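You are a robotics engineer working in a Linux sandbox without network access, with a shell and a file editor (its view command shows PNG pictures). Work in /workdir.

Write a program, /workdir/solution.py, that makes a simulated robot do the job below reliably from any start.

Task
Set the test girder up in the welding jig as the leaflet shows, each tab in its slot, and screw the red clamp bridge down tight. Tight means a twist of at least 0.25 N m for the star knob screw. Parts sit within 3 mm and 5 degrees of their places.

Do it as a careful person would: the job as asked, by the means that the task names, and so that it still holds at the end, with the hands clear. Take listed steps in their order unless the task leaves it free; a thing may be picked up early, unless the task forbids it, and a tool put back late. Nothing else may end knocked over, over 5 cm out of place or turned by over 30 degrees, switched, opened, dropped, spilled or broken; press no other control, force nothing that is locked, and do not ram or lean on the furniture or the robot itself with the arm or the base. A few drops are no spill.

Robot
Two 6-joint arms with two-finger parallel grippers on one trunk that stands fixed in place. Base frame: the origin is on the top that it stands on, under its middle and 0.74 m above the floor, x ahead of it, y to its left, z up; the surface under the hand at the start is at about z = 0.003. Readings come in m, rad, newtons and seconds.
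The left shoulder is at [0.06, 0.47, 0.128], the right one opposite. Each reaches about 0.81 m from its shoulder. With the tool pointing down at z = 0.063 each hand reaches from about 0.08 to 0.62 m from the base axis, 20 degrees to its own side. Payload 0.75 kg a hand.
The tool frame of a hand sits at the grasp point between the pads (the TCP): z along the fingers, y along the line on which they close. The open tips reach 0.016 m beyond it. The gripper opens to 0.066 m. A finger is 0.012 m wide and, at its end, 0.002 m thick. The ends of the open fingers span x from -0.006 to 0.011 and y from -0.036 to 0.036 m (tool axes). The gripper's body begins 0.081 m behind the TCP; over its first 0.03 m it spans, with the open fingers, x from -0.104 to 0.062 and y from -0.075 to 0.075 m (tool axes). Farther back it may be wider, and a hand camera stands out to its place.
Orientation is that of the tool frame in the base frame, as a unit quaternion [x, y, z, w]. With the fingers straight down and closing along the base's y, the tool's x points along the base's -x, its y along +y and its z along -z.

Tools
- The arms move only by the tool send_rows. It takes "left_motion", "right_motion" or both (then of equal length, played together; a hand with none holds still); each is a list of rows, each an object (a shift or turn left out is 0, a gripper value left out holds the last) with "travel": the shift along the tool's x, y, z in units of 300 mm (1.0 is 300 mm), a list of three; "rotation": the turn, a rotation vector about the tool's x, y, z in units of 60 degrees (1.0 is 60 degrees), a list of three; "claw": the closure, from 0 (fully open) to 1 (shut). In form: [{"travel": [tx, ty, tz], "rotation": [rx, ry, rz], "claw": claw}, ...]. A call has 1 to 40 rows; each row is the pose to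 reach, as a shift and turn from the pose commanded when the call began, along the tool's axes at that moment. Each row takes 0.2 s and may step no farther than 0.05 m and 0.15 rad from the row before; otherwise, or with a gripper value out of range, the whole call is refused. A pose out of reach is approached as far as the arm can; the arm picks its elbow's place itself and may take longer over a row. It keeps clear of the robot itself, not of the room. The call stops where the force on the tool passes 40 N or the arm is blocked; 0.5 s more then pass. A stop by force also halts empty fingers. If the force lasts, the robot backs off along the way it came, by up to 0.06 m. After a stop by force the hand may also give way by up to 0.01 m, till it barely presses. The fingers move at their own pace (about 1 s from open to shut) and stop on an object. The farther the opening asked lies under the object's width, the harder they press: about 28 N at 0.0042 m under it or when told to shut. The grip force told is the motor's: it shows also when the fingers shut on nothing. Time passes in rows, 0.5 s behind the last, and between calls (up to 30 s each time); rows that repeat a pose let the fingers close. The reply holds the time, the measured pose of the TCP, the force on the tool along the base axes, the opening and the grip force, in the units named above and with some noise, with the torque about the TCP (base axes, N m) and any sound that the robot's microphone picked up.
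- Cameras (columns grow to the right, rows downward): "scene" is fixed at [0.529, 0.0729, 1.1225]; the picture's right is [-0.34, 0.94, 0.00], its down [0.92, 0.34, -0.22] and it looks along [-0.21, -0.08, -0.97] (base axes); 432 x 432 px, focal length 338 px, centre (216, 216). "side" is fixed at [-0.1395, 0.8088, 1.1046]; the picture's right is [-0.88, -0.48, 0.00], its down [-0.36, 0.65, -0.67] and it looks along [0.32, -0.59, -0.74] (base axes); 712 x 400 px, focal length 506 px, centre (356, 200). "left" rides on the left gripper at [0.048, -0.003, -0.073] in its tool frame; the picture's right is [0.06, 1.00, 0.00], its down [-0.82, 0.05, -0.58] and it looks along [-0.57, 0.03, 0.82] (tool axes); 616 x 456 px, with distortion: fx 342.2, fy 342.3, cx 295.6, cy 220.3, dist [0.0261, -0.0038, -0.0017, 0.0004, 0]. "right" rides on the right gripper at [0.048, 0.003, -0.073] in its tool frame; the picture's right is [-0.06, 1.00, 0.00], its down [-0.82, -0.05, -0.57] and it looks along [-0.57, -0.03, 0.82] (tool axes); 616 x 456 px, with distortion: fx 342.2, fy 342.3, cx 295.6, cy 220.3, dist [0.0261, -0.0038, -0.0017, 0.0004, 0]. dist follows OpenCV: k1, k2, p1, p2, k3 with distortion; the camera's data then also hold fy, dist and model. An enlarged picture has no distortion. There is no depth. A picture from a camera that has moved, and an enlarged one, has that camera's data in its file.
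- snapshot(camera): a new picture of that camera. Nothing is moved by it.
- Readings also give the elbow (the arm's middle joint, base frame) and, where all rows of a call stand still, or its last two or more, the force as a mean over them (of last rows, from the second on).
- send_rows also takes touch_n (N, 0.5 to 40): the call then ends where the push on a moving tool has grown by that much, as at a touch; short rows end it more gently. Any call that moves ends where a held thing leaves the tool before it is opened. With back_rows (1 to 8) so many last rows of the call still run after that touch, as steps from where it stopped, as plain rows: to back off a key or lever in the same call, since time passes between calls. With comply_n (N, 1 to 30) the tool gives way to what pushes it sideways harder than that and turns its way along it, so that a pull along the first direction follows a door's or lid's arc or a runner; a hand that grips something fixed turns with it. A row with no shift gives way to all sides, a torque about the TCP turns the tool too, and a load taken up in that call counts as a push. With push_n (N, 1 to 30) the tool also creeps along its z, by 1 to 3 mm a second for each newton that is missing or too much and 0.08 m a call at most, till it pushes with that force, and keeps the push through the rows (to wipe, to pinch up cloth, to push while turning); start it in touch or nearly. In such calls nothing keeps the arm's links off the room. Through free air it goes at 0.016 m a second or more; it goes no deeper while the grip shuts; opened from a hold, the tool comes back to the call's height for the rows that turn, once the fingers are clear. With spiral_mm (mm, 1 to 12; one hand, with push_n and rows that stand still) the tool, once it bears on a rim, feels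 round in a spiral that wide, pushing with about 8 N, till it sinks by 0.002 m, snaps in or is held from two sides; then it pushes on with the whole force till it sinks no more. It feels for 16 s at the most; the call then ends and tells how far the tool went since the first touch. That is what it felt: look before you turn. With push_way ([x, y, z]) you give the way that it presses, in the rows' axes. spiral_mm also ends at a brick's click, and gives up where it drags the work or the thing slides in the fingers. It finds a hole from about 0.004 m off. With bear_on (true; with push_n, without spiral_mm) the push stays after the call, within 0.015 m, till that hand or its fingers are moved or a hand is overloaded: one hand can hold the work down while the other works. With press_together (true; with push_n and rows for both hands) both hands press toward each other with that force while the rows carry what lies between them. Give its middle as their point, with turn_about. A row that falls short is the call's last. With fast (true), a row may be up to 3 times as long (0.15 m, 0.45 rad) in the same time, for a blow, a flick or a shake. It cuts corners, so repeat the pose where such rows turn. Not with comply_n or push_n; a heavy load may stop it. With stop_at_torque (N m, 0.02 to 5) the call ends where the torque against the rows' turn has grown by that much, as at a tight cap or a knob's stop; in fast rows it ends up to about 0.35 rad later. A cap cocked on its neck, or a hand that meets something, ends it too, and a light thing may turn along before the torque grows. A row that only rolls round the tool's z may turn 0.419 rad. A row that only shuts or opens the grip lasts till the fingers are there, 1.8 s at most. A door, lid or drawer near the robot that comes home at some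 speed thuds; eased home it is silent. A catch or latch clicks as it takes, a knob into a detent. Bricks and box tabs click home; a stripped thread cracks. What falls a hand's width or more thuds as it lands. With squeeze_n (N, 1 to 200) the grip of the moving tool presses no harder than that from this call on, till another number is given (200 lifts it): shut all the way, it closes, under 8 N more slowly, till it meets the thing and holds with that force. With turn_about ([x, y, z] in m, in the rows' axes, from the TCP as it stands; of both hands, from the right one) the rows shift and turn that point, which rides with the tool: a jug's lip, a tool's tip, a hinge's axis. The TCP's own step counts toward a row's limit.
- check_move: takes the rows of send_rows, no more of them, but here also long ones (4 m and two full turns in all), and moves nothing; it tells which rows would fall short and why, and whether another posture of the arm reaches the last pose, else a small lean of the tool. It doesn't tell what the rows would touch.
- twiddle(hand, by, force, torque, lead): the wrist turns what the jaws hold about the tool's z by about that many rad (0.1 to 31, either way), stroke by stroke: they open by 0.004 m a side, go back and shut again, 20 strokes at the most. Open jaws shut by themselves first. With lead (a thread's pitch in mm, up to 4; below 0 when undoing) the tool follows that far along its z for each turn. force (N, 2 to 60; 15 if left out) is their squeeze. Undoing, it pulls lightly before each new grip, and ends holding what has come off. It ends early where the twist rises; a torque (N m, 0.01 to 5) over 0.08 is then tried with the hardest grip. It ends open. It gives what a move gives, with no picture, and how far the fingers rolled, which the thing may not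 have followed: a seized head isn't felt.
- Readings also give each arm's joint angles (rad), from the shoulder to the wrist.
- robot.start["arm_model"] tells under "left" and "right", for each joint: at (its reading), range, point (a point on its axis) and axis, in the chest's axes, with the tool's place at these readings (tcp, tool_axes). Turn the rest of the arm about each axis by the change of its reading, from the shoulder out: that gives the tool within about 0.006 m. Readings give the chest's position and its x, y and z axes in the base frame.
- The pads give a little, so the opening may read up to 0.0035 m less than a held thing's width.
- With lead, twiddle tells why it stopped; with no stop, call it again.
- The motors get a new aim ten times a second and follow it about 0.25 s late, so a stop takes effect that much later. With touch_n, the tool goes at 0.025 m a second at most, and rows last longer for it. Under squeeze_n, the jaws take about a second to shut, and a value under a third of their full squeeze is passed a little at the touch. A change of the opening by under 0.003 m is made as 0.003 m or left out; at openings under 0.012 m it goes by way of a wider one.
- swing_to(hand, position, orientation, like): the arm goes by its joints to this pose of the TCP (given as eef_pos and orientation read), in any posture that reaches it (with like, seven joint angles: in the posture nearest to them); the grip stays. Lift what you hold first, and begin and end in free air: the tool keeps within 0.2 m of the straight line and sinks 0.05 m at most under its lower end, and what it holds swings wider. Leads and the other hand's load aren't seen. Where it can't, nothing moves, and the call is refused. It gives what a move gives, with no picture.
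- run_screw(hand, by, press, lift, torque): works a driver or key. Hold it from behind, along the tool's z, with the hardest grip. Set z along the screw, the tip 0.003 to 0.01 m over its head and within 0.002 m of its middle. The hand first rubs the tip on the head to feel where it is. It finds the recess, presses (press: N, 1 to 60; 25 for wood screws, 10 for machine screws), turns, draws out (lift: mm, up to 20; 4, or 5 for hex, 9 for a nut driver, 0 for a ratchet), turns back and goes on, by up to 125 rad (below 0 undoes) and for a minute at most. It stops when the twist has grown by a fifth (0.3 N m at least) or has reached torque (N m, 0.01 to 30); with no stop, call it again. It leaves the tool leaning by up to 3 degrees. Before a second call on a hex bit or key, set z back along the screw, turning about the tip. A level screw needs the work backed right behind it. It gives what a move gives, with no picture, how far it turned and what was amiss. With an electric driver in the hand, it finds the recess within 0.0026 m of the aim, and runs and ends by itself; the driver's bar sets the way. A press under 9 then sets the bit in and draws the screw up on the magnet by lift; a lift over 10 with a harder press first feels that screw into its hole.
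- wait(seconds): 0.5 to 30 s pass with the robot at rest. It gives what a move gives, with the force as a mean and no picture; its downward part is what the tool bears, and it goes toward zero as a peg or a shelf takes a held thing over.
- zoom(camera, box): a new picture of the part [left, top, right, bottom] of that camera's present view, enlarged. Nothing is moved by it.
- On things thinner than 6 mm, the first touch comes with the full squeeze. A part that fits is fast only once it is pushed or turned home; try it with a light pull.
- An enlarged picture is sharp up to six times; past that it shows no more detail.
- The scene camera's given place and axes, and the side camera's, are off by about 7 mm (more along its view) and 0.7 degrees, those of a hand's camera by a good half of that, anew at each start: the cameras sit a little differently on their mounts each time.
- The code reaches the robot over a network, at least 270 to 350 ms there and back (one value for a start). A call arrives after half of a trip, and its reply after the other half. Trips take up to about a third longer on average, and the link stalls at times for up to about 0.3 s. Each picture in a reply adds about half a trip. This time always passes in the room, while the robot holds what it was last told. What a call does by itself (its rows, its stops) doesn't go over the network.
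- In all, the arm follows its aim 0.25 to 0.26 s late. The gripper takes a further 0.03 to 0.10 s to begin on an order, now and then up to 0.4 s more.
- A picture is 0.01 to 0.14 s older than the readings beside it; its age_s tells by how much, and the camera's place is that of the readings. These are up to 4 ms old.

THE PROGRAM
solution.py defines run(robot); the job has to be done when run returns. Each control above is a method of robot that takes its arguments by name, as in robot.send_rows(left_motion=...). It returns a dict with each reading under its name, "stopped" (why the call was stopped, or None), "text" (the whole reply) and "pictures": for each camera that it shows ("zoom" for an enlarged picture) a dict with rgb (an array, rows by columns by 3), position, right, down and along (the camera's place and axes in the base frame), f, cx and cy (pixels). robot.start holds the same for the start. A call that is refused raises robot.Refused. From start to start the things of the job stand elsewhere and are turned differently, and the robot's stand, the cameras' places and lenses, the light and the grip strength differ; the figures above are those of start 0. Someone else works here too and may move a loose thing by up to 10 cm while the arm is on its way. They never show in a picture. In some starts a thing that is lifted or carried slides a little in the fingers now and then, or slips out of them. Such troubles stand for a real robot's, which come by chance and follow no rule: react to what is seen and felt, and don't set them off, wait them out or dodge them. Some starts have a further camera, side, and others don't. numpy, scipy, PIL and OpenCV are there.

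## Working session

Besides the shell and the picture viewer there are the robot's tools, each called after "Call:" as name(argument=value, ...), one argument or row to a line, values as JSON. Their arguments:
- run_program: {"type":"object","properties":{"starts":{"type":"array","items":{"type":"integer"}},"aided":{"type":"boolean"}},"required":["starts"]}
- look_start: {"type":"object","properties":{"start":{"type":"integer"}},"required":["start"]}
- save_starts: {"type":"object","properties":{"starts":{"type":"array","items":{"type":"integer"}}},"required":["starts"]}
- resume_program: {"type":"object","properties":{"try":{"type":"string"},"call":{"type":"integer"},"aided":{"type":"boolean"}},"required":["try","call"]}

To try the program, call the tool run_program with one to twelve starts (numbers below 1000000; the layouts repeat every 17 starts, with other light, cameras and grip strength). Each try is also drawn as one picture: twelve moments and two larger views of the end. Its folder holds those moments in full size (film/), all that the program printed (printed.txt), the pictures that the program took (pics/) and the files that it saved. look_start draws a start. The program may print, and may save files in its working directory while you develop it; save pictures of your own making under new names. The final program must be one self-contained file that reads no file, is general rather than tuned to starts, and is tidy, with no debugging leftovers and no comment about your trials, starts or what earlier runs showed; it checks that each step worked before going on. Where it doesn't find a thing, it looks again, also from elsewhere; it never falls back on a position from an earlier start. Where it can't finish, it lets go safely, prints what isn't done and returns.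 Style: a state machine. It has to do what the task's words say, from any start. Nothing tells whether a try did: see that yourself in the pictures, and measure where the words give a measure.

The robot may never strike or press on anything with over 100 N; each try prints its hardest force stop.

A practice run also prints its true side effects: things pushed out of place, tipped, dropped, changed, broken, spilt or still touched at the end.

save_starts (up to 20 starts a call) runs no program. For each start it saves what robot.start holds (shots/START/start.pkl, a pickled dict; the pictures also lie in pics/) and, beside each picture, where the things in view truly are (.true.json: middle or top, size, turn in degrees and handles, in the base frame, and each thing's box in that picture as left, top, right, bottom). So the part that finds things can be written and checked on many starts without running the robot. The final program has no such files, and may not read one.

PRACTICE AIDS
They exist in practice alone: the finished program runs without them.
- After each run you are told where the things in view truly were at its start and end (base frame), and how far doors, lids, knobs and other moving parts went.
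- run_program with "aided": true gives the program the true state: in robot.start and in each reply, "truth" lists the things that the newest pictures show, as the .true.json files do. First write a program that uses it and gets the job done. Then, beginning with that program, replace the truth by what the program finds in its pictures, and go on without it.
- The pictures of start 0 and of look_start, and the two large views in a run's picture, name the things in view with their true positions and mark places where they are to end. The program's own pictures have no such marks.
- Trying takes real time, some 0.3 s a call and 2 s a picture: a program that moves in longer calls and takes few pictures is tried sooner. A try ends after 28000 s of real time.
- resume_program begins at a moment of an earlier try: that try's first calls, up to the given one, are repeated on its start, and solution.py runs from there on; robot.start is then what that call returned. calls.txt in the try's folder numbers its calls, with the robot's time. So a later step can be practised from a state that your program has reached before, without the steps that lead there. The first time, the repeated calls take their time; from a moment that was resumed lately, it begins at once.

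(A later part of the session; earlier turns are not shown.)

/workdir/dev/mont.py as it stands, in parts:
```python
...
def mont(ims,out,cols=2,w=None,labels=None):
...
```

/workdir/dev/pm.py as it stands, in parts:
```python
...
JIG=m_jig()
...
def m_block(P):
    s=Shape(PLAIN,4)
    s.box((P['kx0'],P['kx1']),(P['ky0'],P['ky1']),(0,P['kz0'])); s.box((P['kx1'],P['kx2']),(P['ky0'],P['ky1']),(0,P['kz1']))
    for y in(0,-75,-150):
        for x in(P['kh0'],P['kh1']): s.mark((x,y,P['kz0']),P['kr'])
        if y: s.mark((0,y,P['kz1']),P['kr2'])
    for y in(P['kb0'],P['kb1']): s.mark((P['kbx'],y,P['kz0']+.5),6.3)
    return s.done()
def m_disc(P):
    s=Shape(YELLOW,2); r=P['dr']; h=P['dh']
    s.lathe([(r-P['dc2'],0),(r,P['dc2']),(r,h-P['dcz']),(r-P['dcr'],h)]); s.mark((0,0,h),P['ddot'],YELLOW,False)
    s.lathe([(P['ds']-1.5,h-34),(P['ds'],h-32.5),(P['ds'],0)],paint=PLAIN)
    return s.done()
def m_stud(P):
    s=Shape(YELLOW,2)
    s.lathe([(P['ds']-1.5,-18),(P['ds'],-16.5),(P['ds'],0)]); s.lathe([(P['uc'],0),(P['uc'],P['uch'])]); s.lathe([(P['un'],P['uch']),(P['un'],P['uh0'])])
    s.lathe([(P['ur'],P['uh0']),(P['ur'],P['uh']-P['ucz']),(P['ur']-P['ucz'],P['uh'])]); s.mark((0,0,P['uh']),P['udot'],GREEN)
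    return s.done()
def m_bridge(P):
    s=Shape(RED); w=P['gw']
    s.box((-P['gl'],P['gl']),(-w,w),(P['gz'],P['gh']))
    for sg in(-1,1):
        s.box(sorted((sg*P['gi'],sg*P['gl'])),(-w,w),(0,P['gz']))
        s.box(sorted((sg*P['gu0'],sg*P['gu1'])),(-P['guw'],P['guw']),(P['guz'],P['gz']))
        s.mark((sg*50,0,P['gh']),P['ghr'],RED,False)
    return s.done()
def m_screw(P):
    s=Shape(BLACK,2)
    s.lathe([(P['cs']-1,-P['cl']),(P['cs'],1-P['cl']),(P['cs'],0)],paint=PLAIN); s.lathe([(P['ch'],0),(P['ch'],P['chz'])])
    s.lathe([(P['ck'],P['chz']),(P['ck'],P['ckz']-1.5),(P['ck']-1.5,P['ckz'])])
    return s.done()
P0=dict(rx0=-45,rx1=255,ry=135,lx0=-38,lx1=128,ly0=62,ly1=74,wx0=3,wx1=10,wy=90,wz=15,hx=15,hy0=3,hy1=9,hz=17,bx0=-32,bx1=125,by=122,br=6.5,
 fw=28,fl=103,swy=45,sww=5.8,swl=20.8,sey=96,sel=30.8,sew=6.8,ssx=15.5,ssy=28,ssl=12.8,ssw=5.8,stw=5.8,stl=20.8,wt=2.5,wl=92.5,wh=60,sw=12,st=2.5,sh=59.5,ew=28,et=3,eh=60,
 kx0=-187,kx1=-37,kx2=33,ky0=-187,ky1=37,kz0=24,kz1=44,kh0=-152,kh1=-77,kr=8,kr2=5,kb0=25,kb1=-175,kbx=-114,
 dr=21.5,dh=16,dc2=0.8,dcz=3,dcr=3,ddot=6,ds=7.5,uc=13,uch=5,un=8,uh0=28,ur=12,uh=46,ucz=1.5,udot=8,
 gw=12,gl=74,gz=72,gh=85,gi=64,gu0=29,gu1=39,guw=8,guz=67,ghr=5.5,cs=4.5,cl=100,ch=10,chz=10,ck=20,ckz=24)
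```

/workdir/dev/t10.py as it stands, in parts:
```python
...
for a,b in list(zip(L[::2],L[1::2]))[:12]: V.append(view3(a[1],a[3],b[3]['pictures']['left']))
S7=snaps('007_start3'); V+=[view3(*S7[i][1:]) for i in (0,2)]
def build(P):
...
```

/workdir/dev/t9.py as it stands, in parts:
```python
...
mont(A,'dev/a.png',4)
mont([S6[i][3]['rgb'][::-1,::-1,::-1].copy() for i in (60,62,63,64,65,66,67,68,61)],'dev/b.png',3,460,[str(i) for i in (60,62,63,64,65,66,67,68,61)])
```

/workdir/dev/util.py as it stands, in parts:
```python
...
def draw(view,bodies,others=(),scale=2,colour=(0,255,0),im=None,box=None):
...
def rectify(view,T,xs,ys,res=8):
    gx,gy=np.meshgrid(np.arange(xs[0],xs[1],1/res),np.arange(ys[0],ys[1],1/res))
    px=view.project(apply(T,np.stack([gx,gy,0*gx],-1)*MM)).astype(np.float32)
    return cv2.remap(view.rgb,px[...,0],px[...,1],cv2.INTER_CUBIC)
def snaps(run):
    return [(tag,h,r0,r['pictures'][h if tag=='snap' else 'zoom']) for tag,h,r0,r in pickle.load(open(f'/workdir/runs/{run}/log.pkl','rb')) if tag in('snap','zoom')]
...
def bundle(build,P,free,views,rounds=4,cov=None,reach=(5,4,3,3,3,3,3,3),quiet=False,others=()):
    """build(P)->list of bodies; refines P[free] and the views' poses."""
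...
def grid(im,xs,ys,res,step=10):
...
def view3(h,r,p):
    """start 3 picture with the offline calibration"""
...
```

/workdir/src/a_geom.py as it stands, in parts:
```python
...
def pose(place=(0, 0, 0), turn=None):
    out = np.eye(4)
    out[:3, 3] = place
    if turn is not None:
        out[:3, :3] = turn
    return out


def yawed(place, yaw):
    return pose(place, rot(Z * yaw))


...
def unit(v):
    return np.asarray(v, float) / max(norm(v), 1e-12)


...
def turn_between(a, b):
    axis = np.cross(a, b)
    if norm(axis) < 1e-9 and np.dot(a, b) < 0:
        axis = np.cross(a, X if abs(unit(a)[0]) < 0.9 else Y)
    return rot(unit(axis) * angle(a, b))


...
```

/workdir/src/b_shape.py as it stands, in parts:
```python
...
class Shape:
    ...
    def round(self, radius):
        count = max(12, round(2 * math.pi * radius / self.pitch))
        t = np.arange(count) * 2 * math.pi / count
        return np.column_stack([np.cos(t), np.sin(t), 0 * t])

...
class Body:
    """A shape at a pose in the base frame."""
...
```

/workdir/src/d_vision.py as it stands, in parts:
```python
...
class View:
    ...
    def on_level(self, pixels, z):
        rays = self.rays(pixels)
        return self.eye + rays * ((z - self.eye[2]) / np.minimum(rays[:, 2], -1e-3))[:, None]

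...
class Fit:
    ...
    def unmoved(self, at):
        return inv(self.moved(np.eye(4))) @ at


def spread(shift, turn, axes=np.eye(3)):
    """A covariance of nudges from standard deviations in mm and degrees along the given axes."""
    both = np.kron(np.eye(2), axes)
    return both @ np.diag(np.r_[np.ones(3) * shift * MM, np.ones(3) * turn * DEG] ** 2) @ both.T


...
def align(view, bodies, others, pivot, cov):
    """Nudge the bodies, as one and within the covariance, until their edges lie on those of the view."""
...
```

View /workdir/dev/a.png

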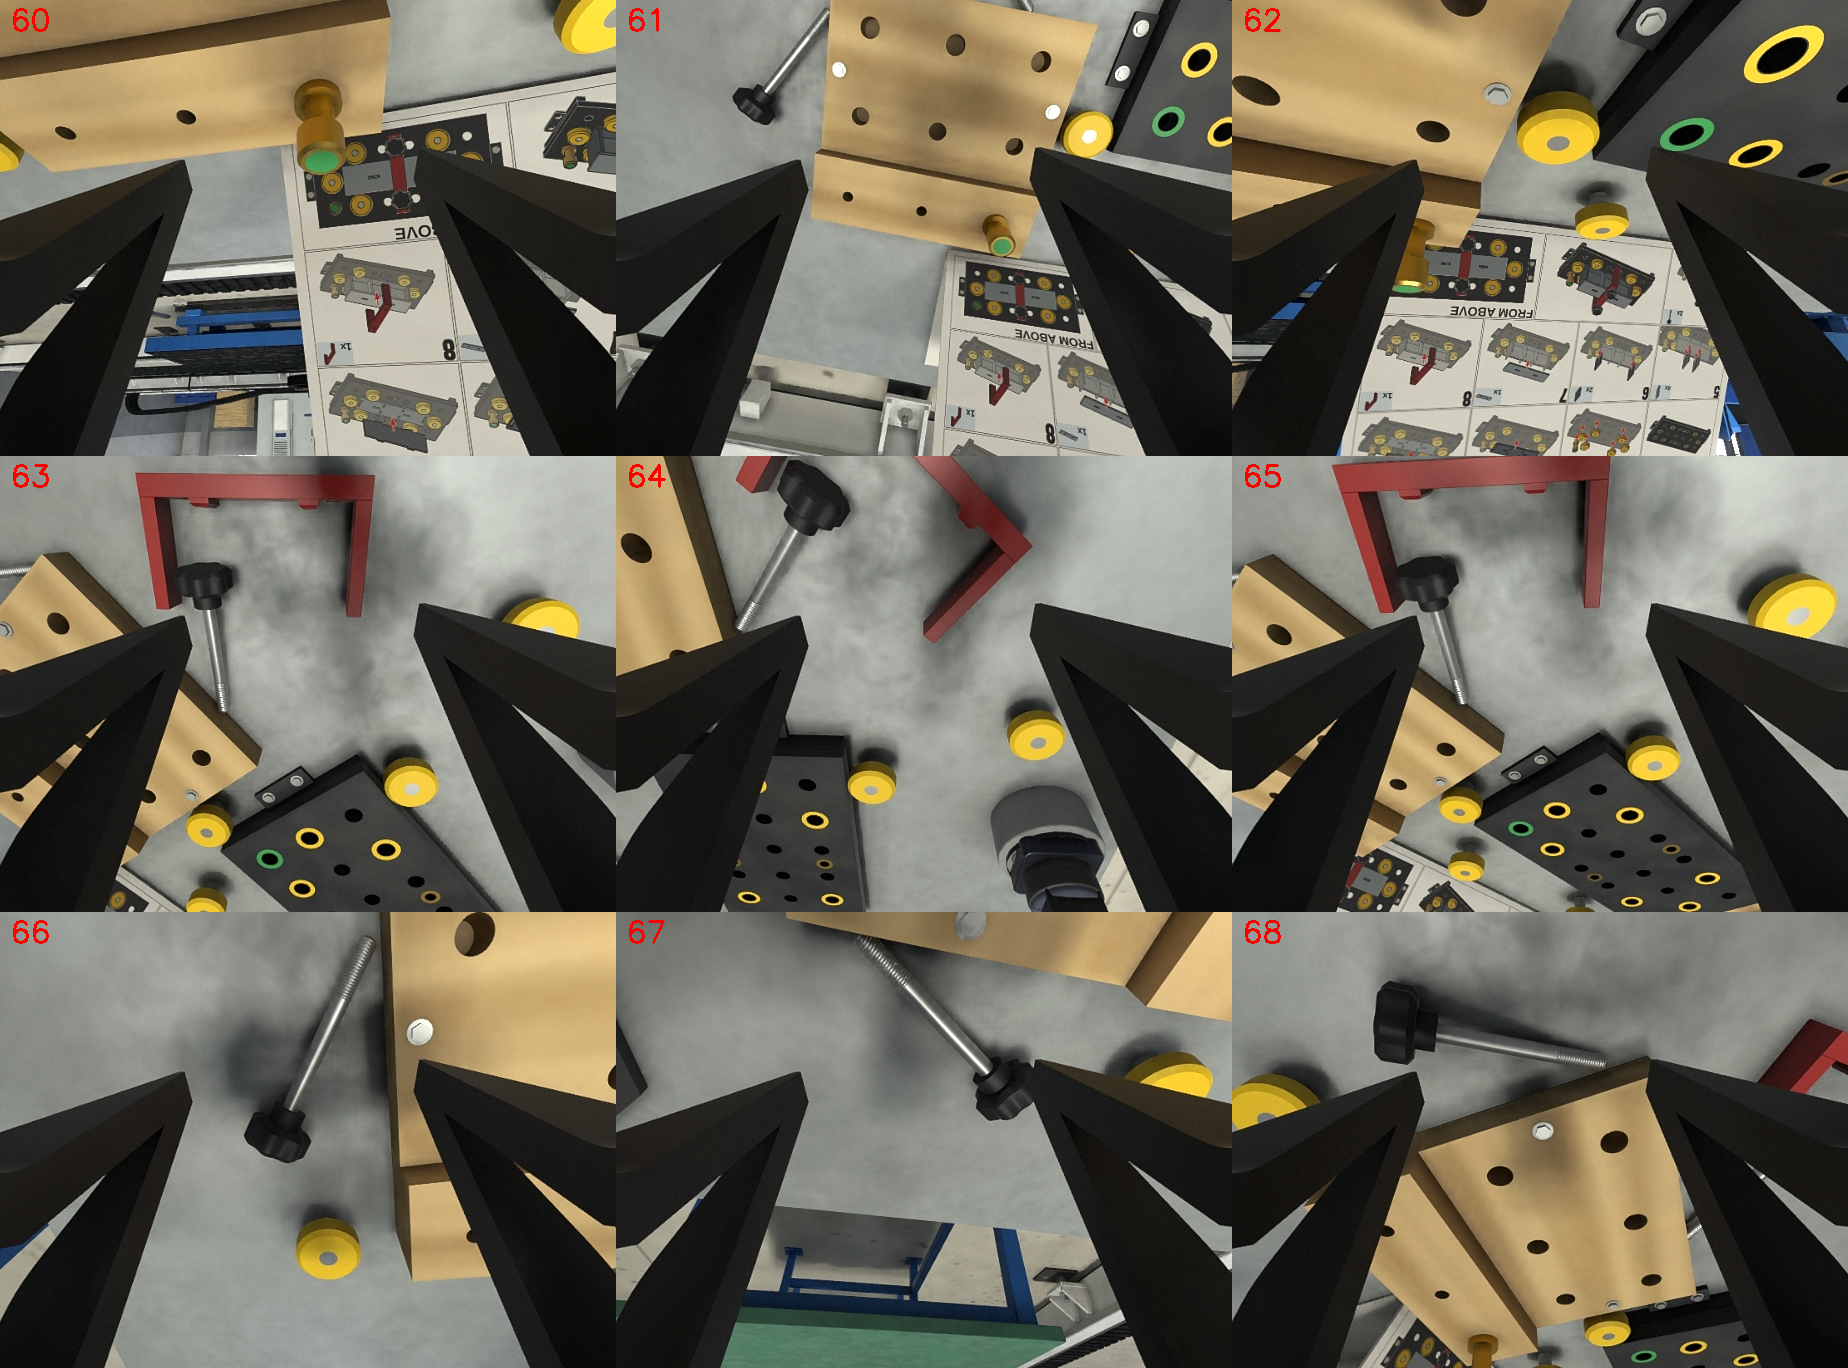

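```bash
cd /workdir; python3 - <<'E'
import json,glob
seen={}
for f in glob.glob('shots/3/pics/*.true.json'):
    for t in json.load(open(f))['things']:
        seen[(t['name'],tuple(t['centre']))]=t
for k,t in seen.items():
    if 'disc' in k[0] or 'stud' in k[0] or 'screw' in k[0] or 'bridge' in k[0] or 'jig' in k[0]: print({a:b for a,b in t.items() if a!='box'})
names=set()
for f in glob.glob('shots/*/pics/*.true.json'):
    for t in json.load(open(f))['things']:
        if t['name'] not in names: names.add(t['name']); print(f,{a:b for a,b in t.items() if a!='box'})
E
cat > dev/t11.py <<'E'
from pm import *
S=snaps('006_start3'); V=[view3(*S[i][1:]) for i in range(60,69)]
for i,pts in ((3,[(138,18),(375,20),(160,152),(355,160),(205,120),(223,255)]),(6,[(277,225),(370,28)]),(8,[(160,110),(374,152)])):
    print(i,[ (V[i].on_level([p],z)[0]*1000).round() for p,z in zip(pts,[.024,.024,.024,.024,.02,.004] if i==3 else [.02,.004])])
E
python3 dev/t11.py
```

```text
{'name': 'yellow stop disc', 'centre': [0.035, -0.136, 0.017], 'size': [0.043, 0.043, 0.034], 'yaw': -95.0, 'tilt': 0, 'foot_top_z': [0.0, 0.034]}
{'name': 'yellow stop disc', 'centre': [0.44, -0.055, 0.017], 'size': [0.043, 0.043, 0.034], 'yaw': -67.0, 'tilt': 0, 'foot_top_z': [0.0, 0.034]}
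{'name': 'yellow stop disc', 'centre': [0.352, -0.138, 0.017], 'size': [0.043, 0.043, 0.034], 'yaw': -109.0, 'tilt': 0, 'foot_top_z': [0.0, 0.034]}
{'name': 'yellow stop disc', 'centre': [0.417, 0.135, 0.017], 'size': [0.043, 0.043, 0.034], 'yaw': 50.0, 'tilt': 0, 'foot_top_z': [0.0, 0.034]}
{'name': 'yellow stop disc', 'centre': [0.17, -0.075, 0.017], 'size': [0.043, 0.043, 0.034], 'yaw': 42.0, 'tilt': 0, 'foot_top_z': [0.0, 0.034]}
{'name': 'yellow stop disc', 'centre': [0.471, -0.437, 0.017], 'size': [0.043, 0.043, 0.034], 'yaw': 117.0, 'tilt': 0, 'foot_top_z': [0.0, 0.034]}
{'name': 'brass earth stud', 'centre': [0.452, -0.199, 0.058], 'size': [0.026, 0.026, 0.064], 'yaw': -90.0, 'tilt': 0, 'foot_top_z': [0.026, 0.09]}
shots/3/pics/000_side.true.json {'name': 'dark bottom flange', 'centre': [0.226, 0.385, 0.023], 'size': [0.206, 0.056, 0.006], 'yaw': -90.0, 'tilt': 0, 'foot_top_z': [0.02, 0.026]}
shots/3/pics/000_side.true.json {'name': 'bright top flange', 'centre': [0.316, 0.385, 0.023], 'size': [0.206, 0.056, 0.006], 'yaw': -90.0, 'tilt': 0, 'foot_top_z': [0.02, 0.026]}
shots/3/pics/000_side.true.json {'name': 'long web plate', 'centre': [0.385, 0.385, 0.04], 'size': [0.185, 0.005, 0.071], 'yaw': -90.0, 'tilt': 0, 'foot_top_z': [0.005, 0.076]}
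shots/3/pics/000_side.true.json {'name': 'narrow stiffener', 'centre': [0.452, 0.497, 0.037], 'size': [0.005, 0.024, 0.065], 'yaw': -90.0, 'tilt': 0, 'foot_top_z': [0.005, 0.069]}
shots/3/pics/000_side.true.json {'name': 'girder end plate', 'centre': [0.452, 0.317, 0.037], 'size': [0.006, 0.056, 0.066], 'yaw': -90.0, 'tilt': 0, 'foot_top_z': [0.005, 0.07]}
shots/3/pics/000_side.true.json {'name': 'yellow stop disc', 'centre': [0.035, -0.136, 0.017], 'size': [0.043, 0.043, 0.034], 'yaw': -95.0, 'tilt': 0, 'foot_top_z': [0.0, 0.034]}
shots/3/pics/000_side.true.json {'name': 'brass earth stud', 'centre': [0.452, -0.199, 0.058], 'size': [0.026, 0.026, 0.064], 'yaw': -90.0, 'tilt': 0, 'foot_top_z': [0.026, 0.09]}
shots/9/pics/000_side.true.json {'name': 'red clamp bridge', 'centre': [0.033, -0.181, 0.043], 'size': [0.024, 0.148, 0.085], 'yaw': 163.0, 'tilt': 0, 'foot_top_z': [0.0, 0.085]}
3 [array([ 174., -374.,   24.]), array([  63., -279.,   24.]), array([ 228., -310.,   24.]), array([ 121., -218.,   24.]), array([ 187., -305.,   20.]), array([ 264., -216.,    4.])]
6 [array([ 386., -459.,   20.]), array([ 291., -395.,    4.])]
8 [array([ 386., -460.,   20.]), array([ 288., -393.,    4.])]
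```

```bash
cd /workdir; cat > dev/t12.py <<'E'
from pm import *
S=snaps('006_start3'); V=[view3(*S[i][1:]) for i in list(range(60,69))+[46,50,52,55,57]]
L=pickle.load(open('runs/004_start3/log.pkl','rb'))
for a,b in list(zip(L[::2],L[1::2]))[12:]:
    if 'right' in b[3]['pictures']: V.append(view3(a[1],a[3],b[3]['pictures']['right']))
print(len(V))
P=dict(P0,jx=276.6,jy=49,jz=30,ox=452,oy=-199,uz=44)
D=[(35,-136),(440,-55),(352,-138),(417,135),(170,-75),(471,-437)]
for i,d in enumerate(D): P['dx%d'%i],P['dy%d'%i]=d
def scr(k,tip,P):
    k,tip=np.array(k),np.array(tip); ax=unit(k-tip)
    return pose((k-ax*17)*MM,turn_between(Z,ax))
P.update(s0x=187,s0y=-305,s0z=20,t0x=264,t0y=-216,s1x=386,s1y=-459,s1z=20,t1x=290,t1y=-394,gx=175,gy=-264,ga=-40.6,gzz=12,tz=4)
def build(P):
    o=np.array([P['ox'],P['oy'],0])*MM; d=m_disc(P); s=m_screw(P)
    B=[Body(JIG,pose(np.array([P['jx'],P['jy'],P['jz']])*MM)),Body(m_block(P),pose(o)),Body(m_stud(P),pose(o+Z*P['uz']*MM))]
    B+=[Body(d,pose(np.array([P['dx%d'%i],P['dy%d'%i],34-P['dh']])*MM)) for i in range(6)]
    B+=[Body(s,scr([P['s%dx'%i],P['s%dy'%i],P['s%dz'%i]],[P['t%dx'%i],P['t%dy'%i],P['tz']],P)) for i in range(2)]
    B.append(Body(m_bridge(P),yawed(np.array([P['gx'],P['gy'],P['gzz']])*MM,P['ga']*DEG)@pose(turn=rot(X*np.pi/2))))
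    return B
if __name__=='__main__':
    B=build(P)
    mont([draw(V[i],B,scale=1) for i in range(9)],'dev/a.png',3)
E
python3 dev/t12.py
```

```text
19
```

View /workdir/dev/a.png

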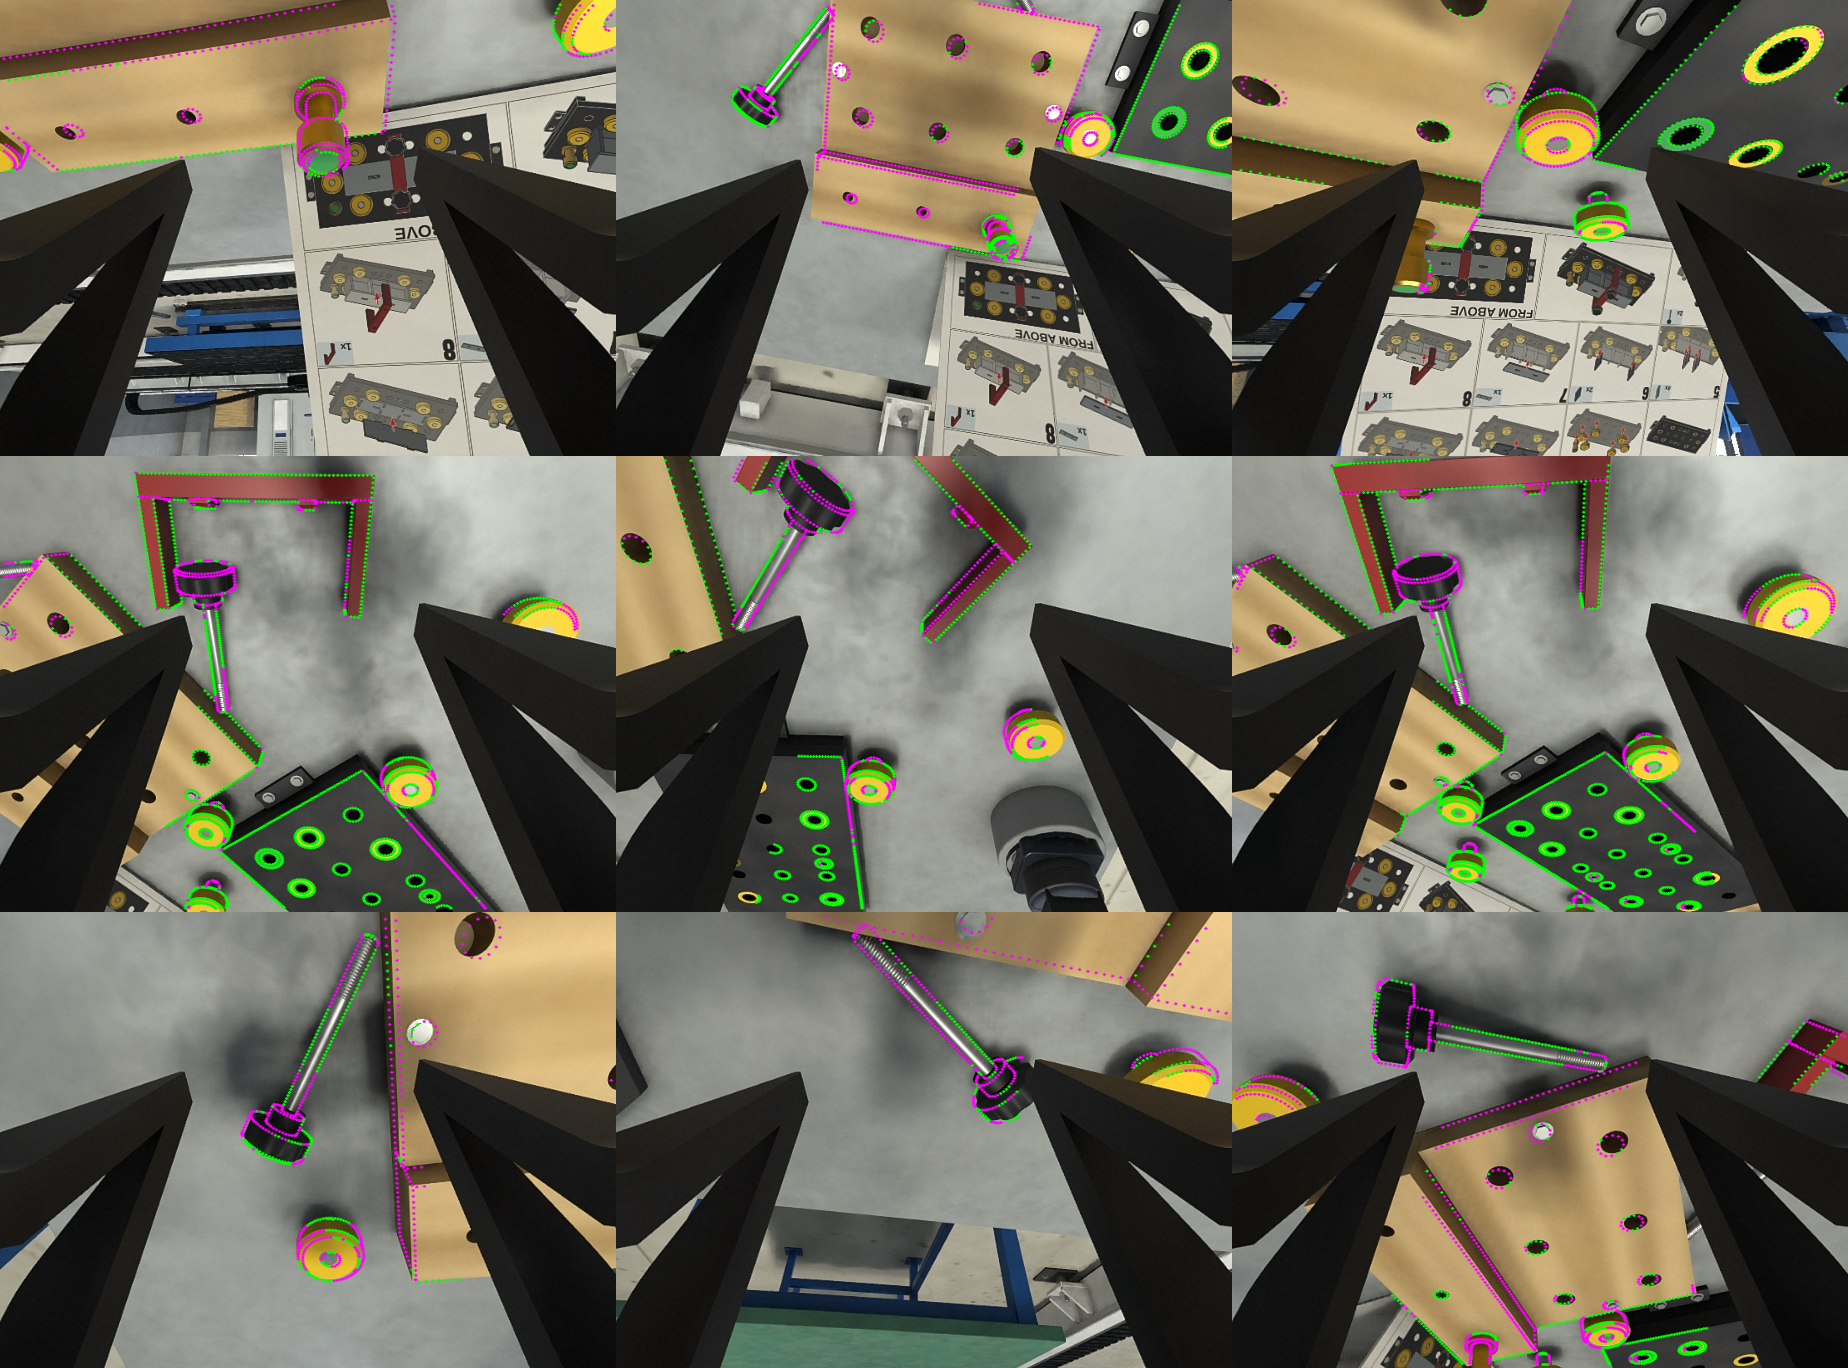

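```bash
cd /workdir; cat > dev/t13.py <<'E'
from t12 import *
B=build(P)
for v in V:
    f=align(v,B[:9],B[9:],v.tool[:3,3],spread(2.5,0.5)); v.pose=f.unmoved(v.pose)
free='jx jy jz ox oy kx0 kx1 kx2 ky0 ky1 kz0 kz1 kh0 kh1 kr kr2 kb0 kb1 kbx dr dh dcz dcr ddot ds uc uch un uh0 ur uh ucz udot gw gl gz gh gi gu0 gu1 guw guz cs cl ch chz ck ckz s0x s0y s0z t0x t0y s1x s1y s1z t1x t1y gx gy ga'.split()
bundle(build,P,free,V,6,cov=spread(1.5,0.3),reach=(8,6,5,4,3,3))
pickle.dump(P,open('dev/P2.pkl','wb')); B=build(P)
mont([draw(V[i],B,scale=1) for i in range(9)],'dev/a.png',3)
pickle.dump([v.pose for v in V],open('dev/V2.pkl','wb'))
E
time python3 dev/t13.py
```

```text
19
jx=277.91(0.04) jy=49.86(0.05) jz=29.85(0.06) ox=451.48(0.10) oy=-200.03(0.06) kx0=-185.53(0.11) kx1=-37.79(0.09) kx2=31.97(0.11) ky0=-186.75(0.06) ky1=36.65(0.05) kz0=25.93(0.06) kz1=45.98(0.08) kh0=-151.68(0.11) kh1=-76.69(0.10) kr=8.32(0.03) kr2=5.18(0.06) kb0=24.70(0.14) kb1=-174.63(0.09) kbx=-113.65(0.11) dr=21.29(0.03) dh=15.02(0.07) dcz=3.31(0.06) dcr=2.89(0.05) ddot=5.84(0.05) ds=6.68(0.18) uc=13.02(0.10) uch=8.30(0.23) un=7.88(0.22) uh0=28.08(0.40) ur=11.89(0.07) uh=46.38(0.16) ucz=1.97(0.11) udot=7.84(0.07) gw=11.81(0.08) gl=73.84(0.05) gz=71.96(0.10) gh=84.95(0.09) gi=64.10(0.05) gu0=28.78(0.27) gu1=40.64(0.30) guw=12.29(0.77) guz=67.32(0.13) cs=3.19(0.03) cl=95.97(0.23) ch=10.06(0.09) chz=12.43(0.12) ck=18.96(0.07) ckz=26.25(0.09) s0x=191.65(0.16) s0y=-302.80(0.09) s0z=19.57(0.35) t0x=270.56(1.13) t0y=-211.97(1.39) s1x=384.88(0.12) s1y=-456.17(0.09) s1z=20.10(0.23) t1x=275.22(1.30) t1y=-384.75(0.84) gx=175.93(0.08) gy=-263.40(0.07) ga=-40.58(0.03)
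support [0.69 0.75 0.82 0.71 0.68 0.72 0.63 0.54 0.74 0.82 0.9  0.88 0.9  0.73 0.69 0.65 0.78 0.76 0.59]
real	0m37.961s
user	0m50.181s
sys	0m0.268s
```

View /workdir/dev/a.png

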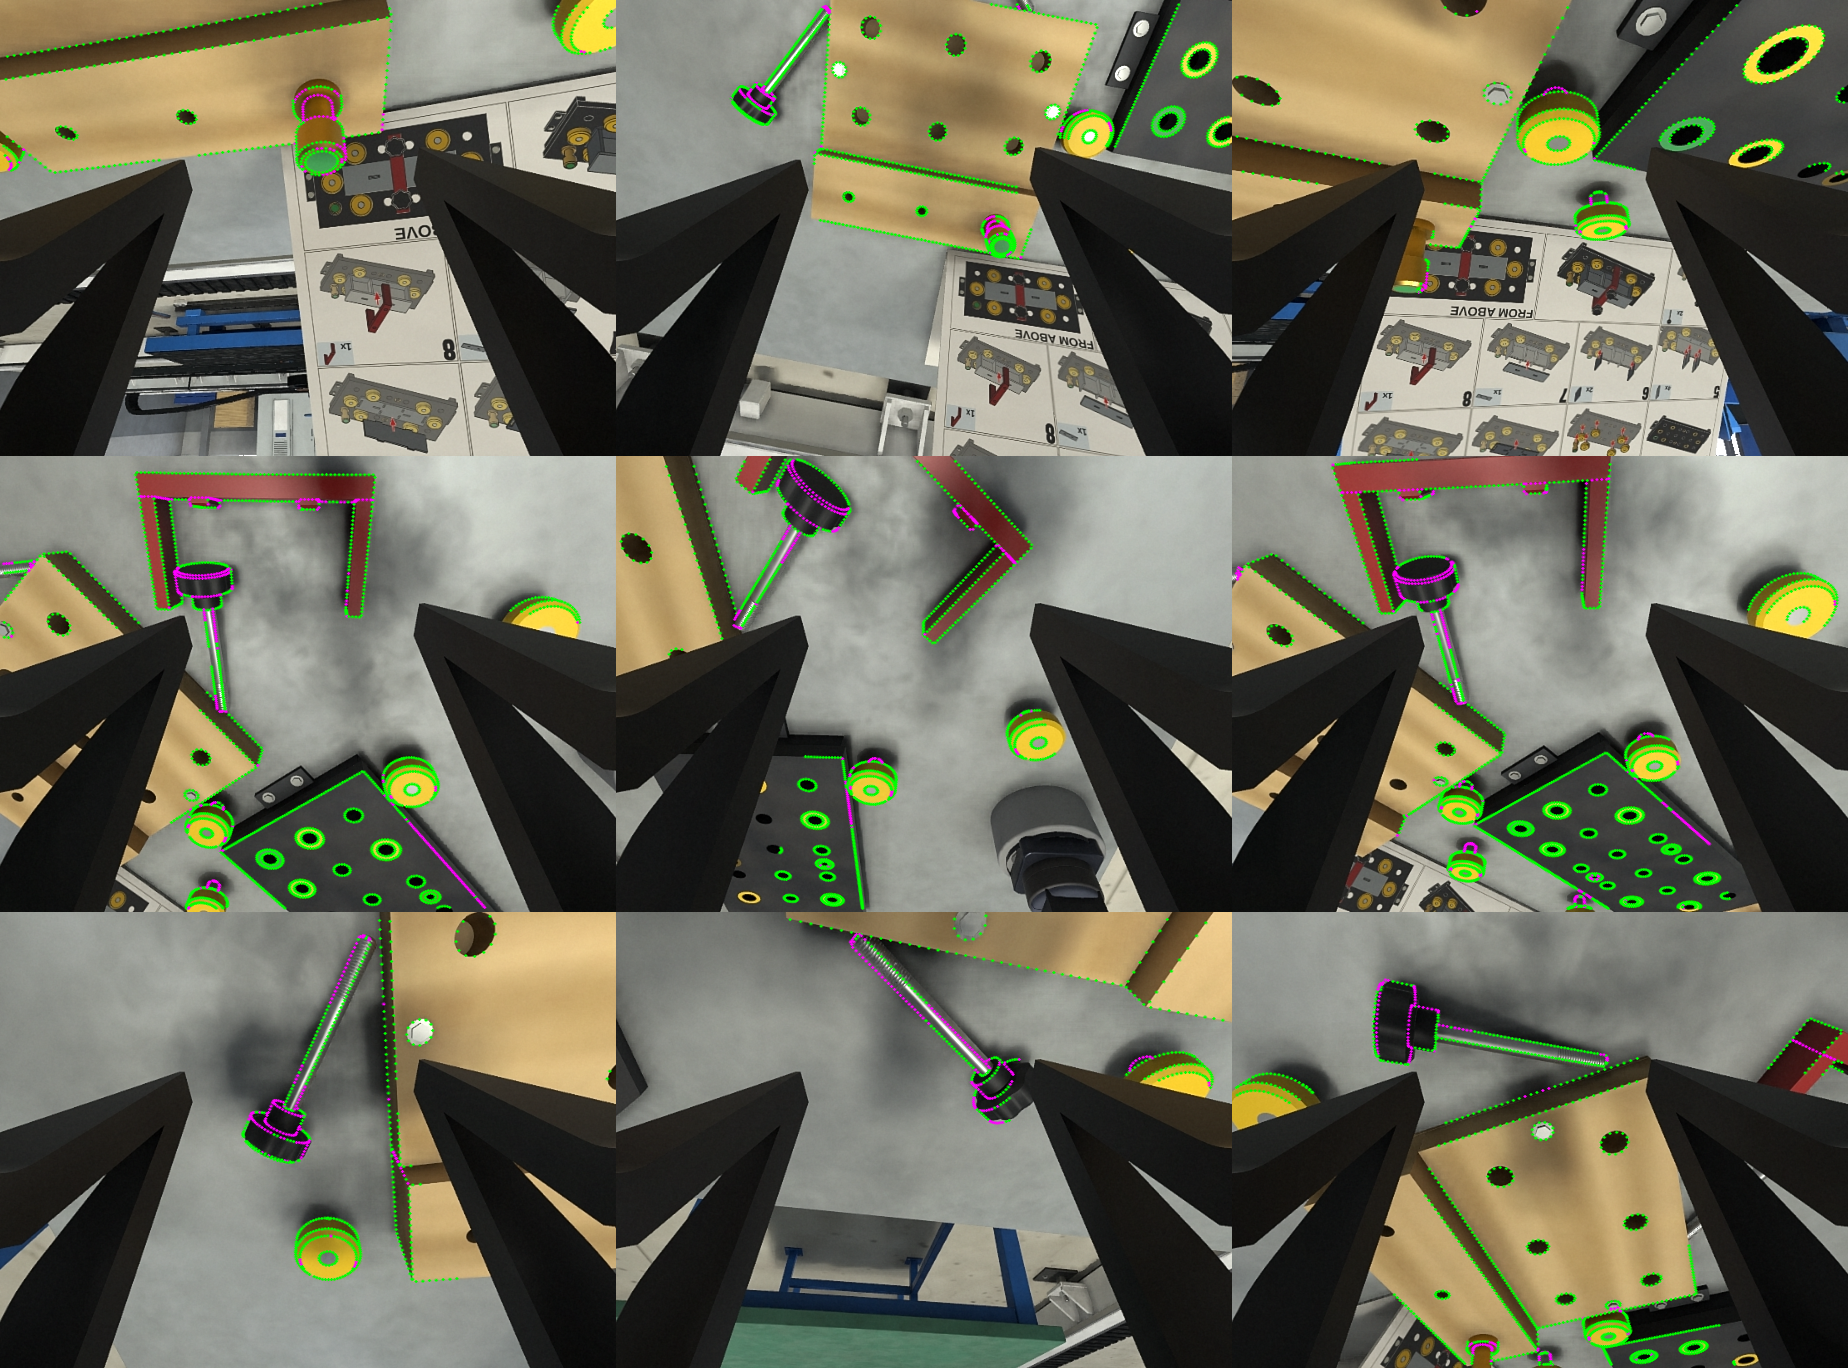

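```bash
cd /workdir; cat > dev/t14.py <<'E'
from t12 import *
P=pickle.load(open('dev/P2.pkl','rb')); B=build(P)
for v,p in zip(V,pickle.load(open('dev/V2.pkl','rb'))): v.pose=p
ims=[]
def lathe_view(v,b,xs,ys,res):
    T=b.pose; e=v.eye-T[:3,3]; ax=T[:3,2]; n=unit(e-ax*(e@ax)); R=np.column_stack([ax,np.cross(n,ax),n])
    im=rectify(v,pose(T[:3,3],R),xs,ys,res); return grid(np.clip(im/255,0,1)**0.6*255,xs,ys,res)
ims.append(lathe_view(V[8],B[10],(-110,40),(-28,28),6))
ims.append(lathe_view(V[6],B[10],(-110,40),(-28,28),6))
ims.append(lathe_view(V[7],B[10],(-110,40),(-28,28),6))
ims.append(lathe_view(V[4],B[9],(-110,40),(-28,28),6))
T=B[11].pose@pose([0,0.012,0],rot(X*-np.pi/2))@pose(turn=rot(X*np.pi))
T=B[11].pose@pose([0,0.012,0],np.column_stack([X,Z,-Y]))
for i in (3,5): ims.append(grid(rectify(V[i],T,(-75,75),(40,96),6),(-75,75),(40,96),6))
mont(ims,'dev/a.png',2)
E
python3 dev/t14.py; ls runs/007_start3/pics | tail -30 | tr '\n' ' '; cat > dev/t11.py <<'E'
from pm import *
S=snaps('007_start3')
print(len(S))
mont([cv2.putText(S[i][3]['rgb'][:,:,::-1].copy(),str(i),(10,30),0,1,(0,0,255),2) for i in [0,1,2,3,12,14,42,45,47]],'dev/b.png',3)
E
python3 dev/t11.py
```

```text
19
113_left.json 113_left.png 114_right.json 114_right.png 115_zoom.json 115_zoom.png 117_right.json 117_right.png 118_zoom.json 118_zoom.png 131_right.json 131_right.png 135_right.json 135_right.png 139_right.json 139_right.png 140_left.json 140_left.png 141_zoom.json 141_zoom.png 152_right.json 152_right.png 158_right.json 158_right.png 162_right.json 162_right.png 163_left.json 163_left.png 164_zoom.json 164_zoom.png 49
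```

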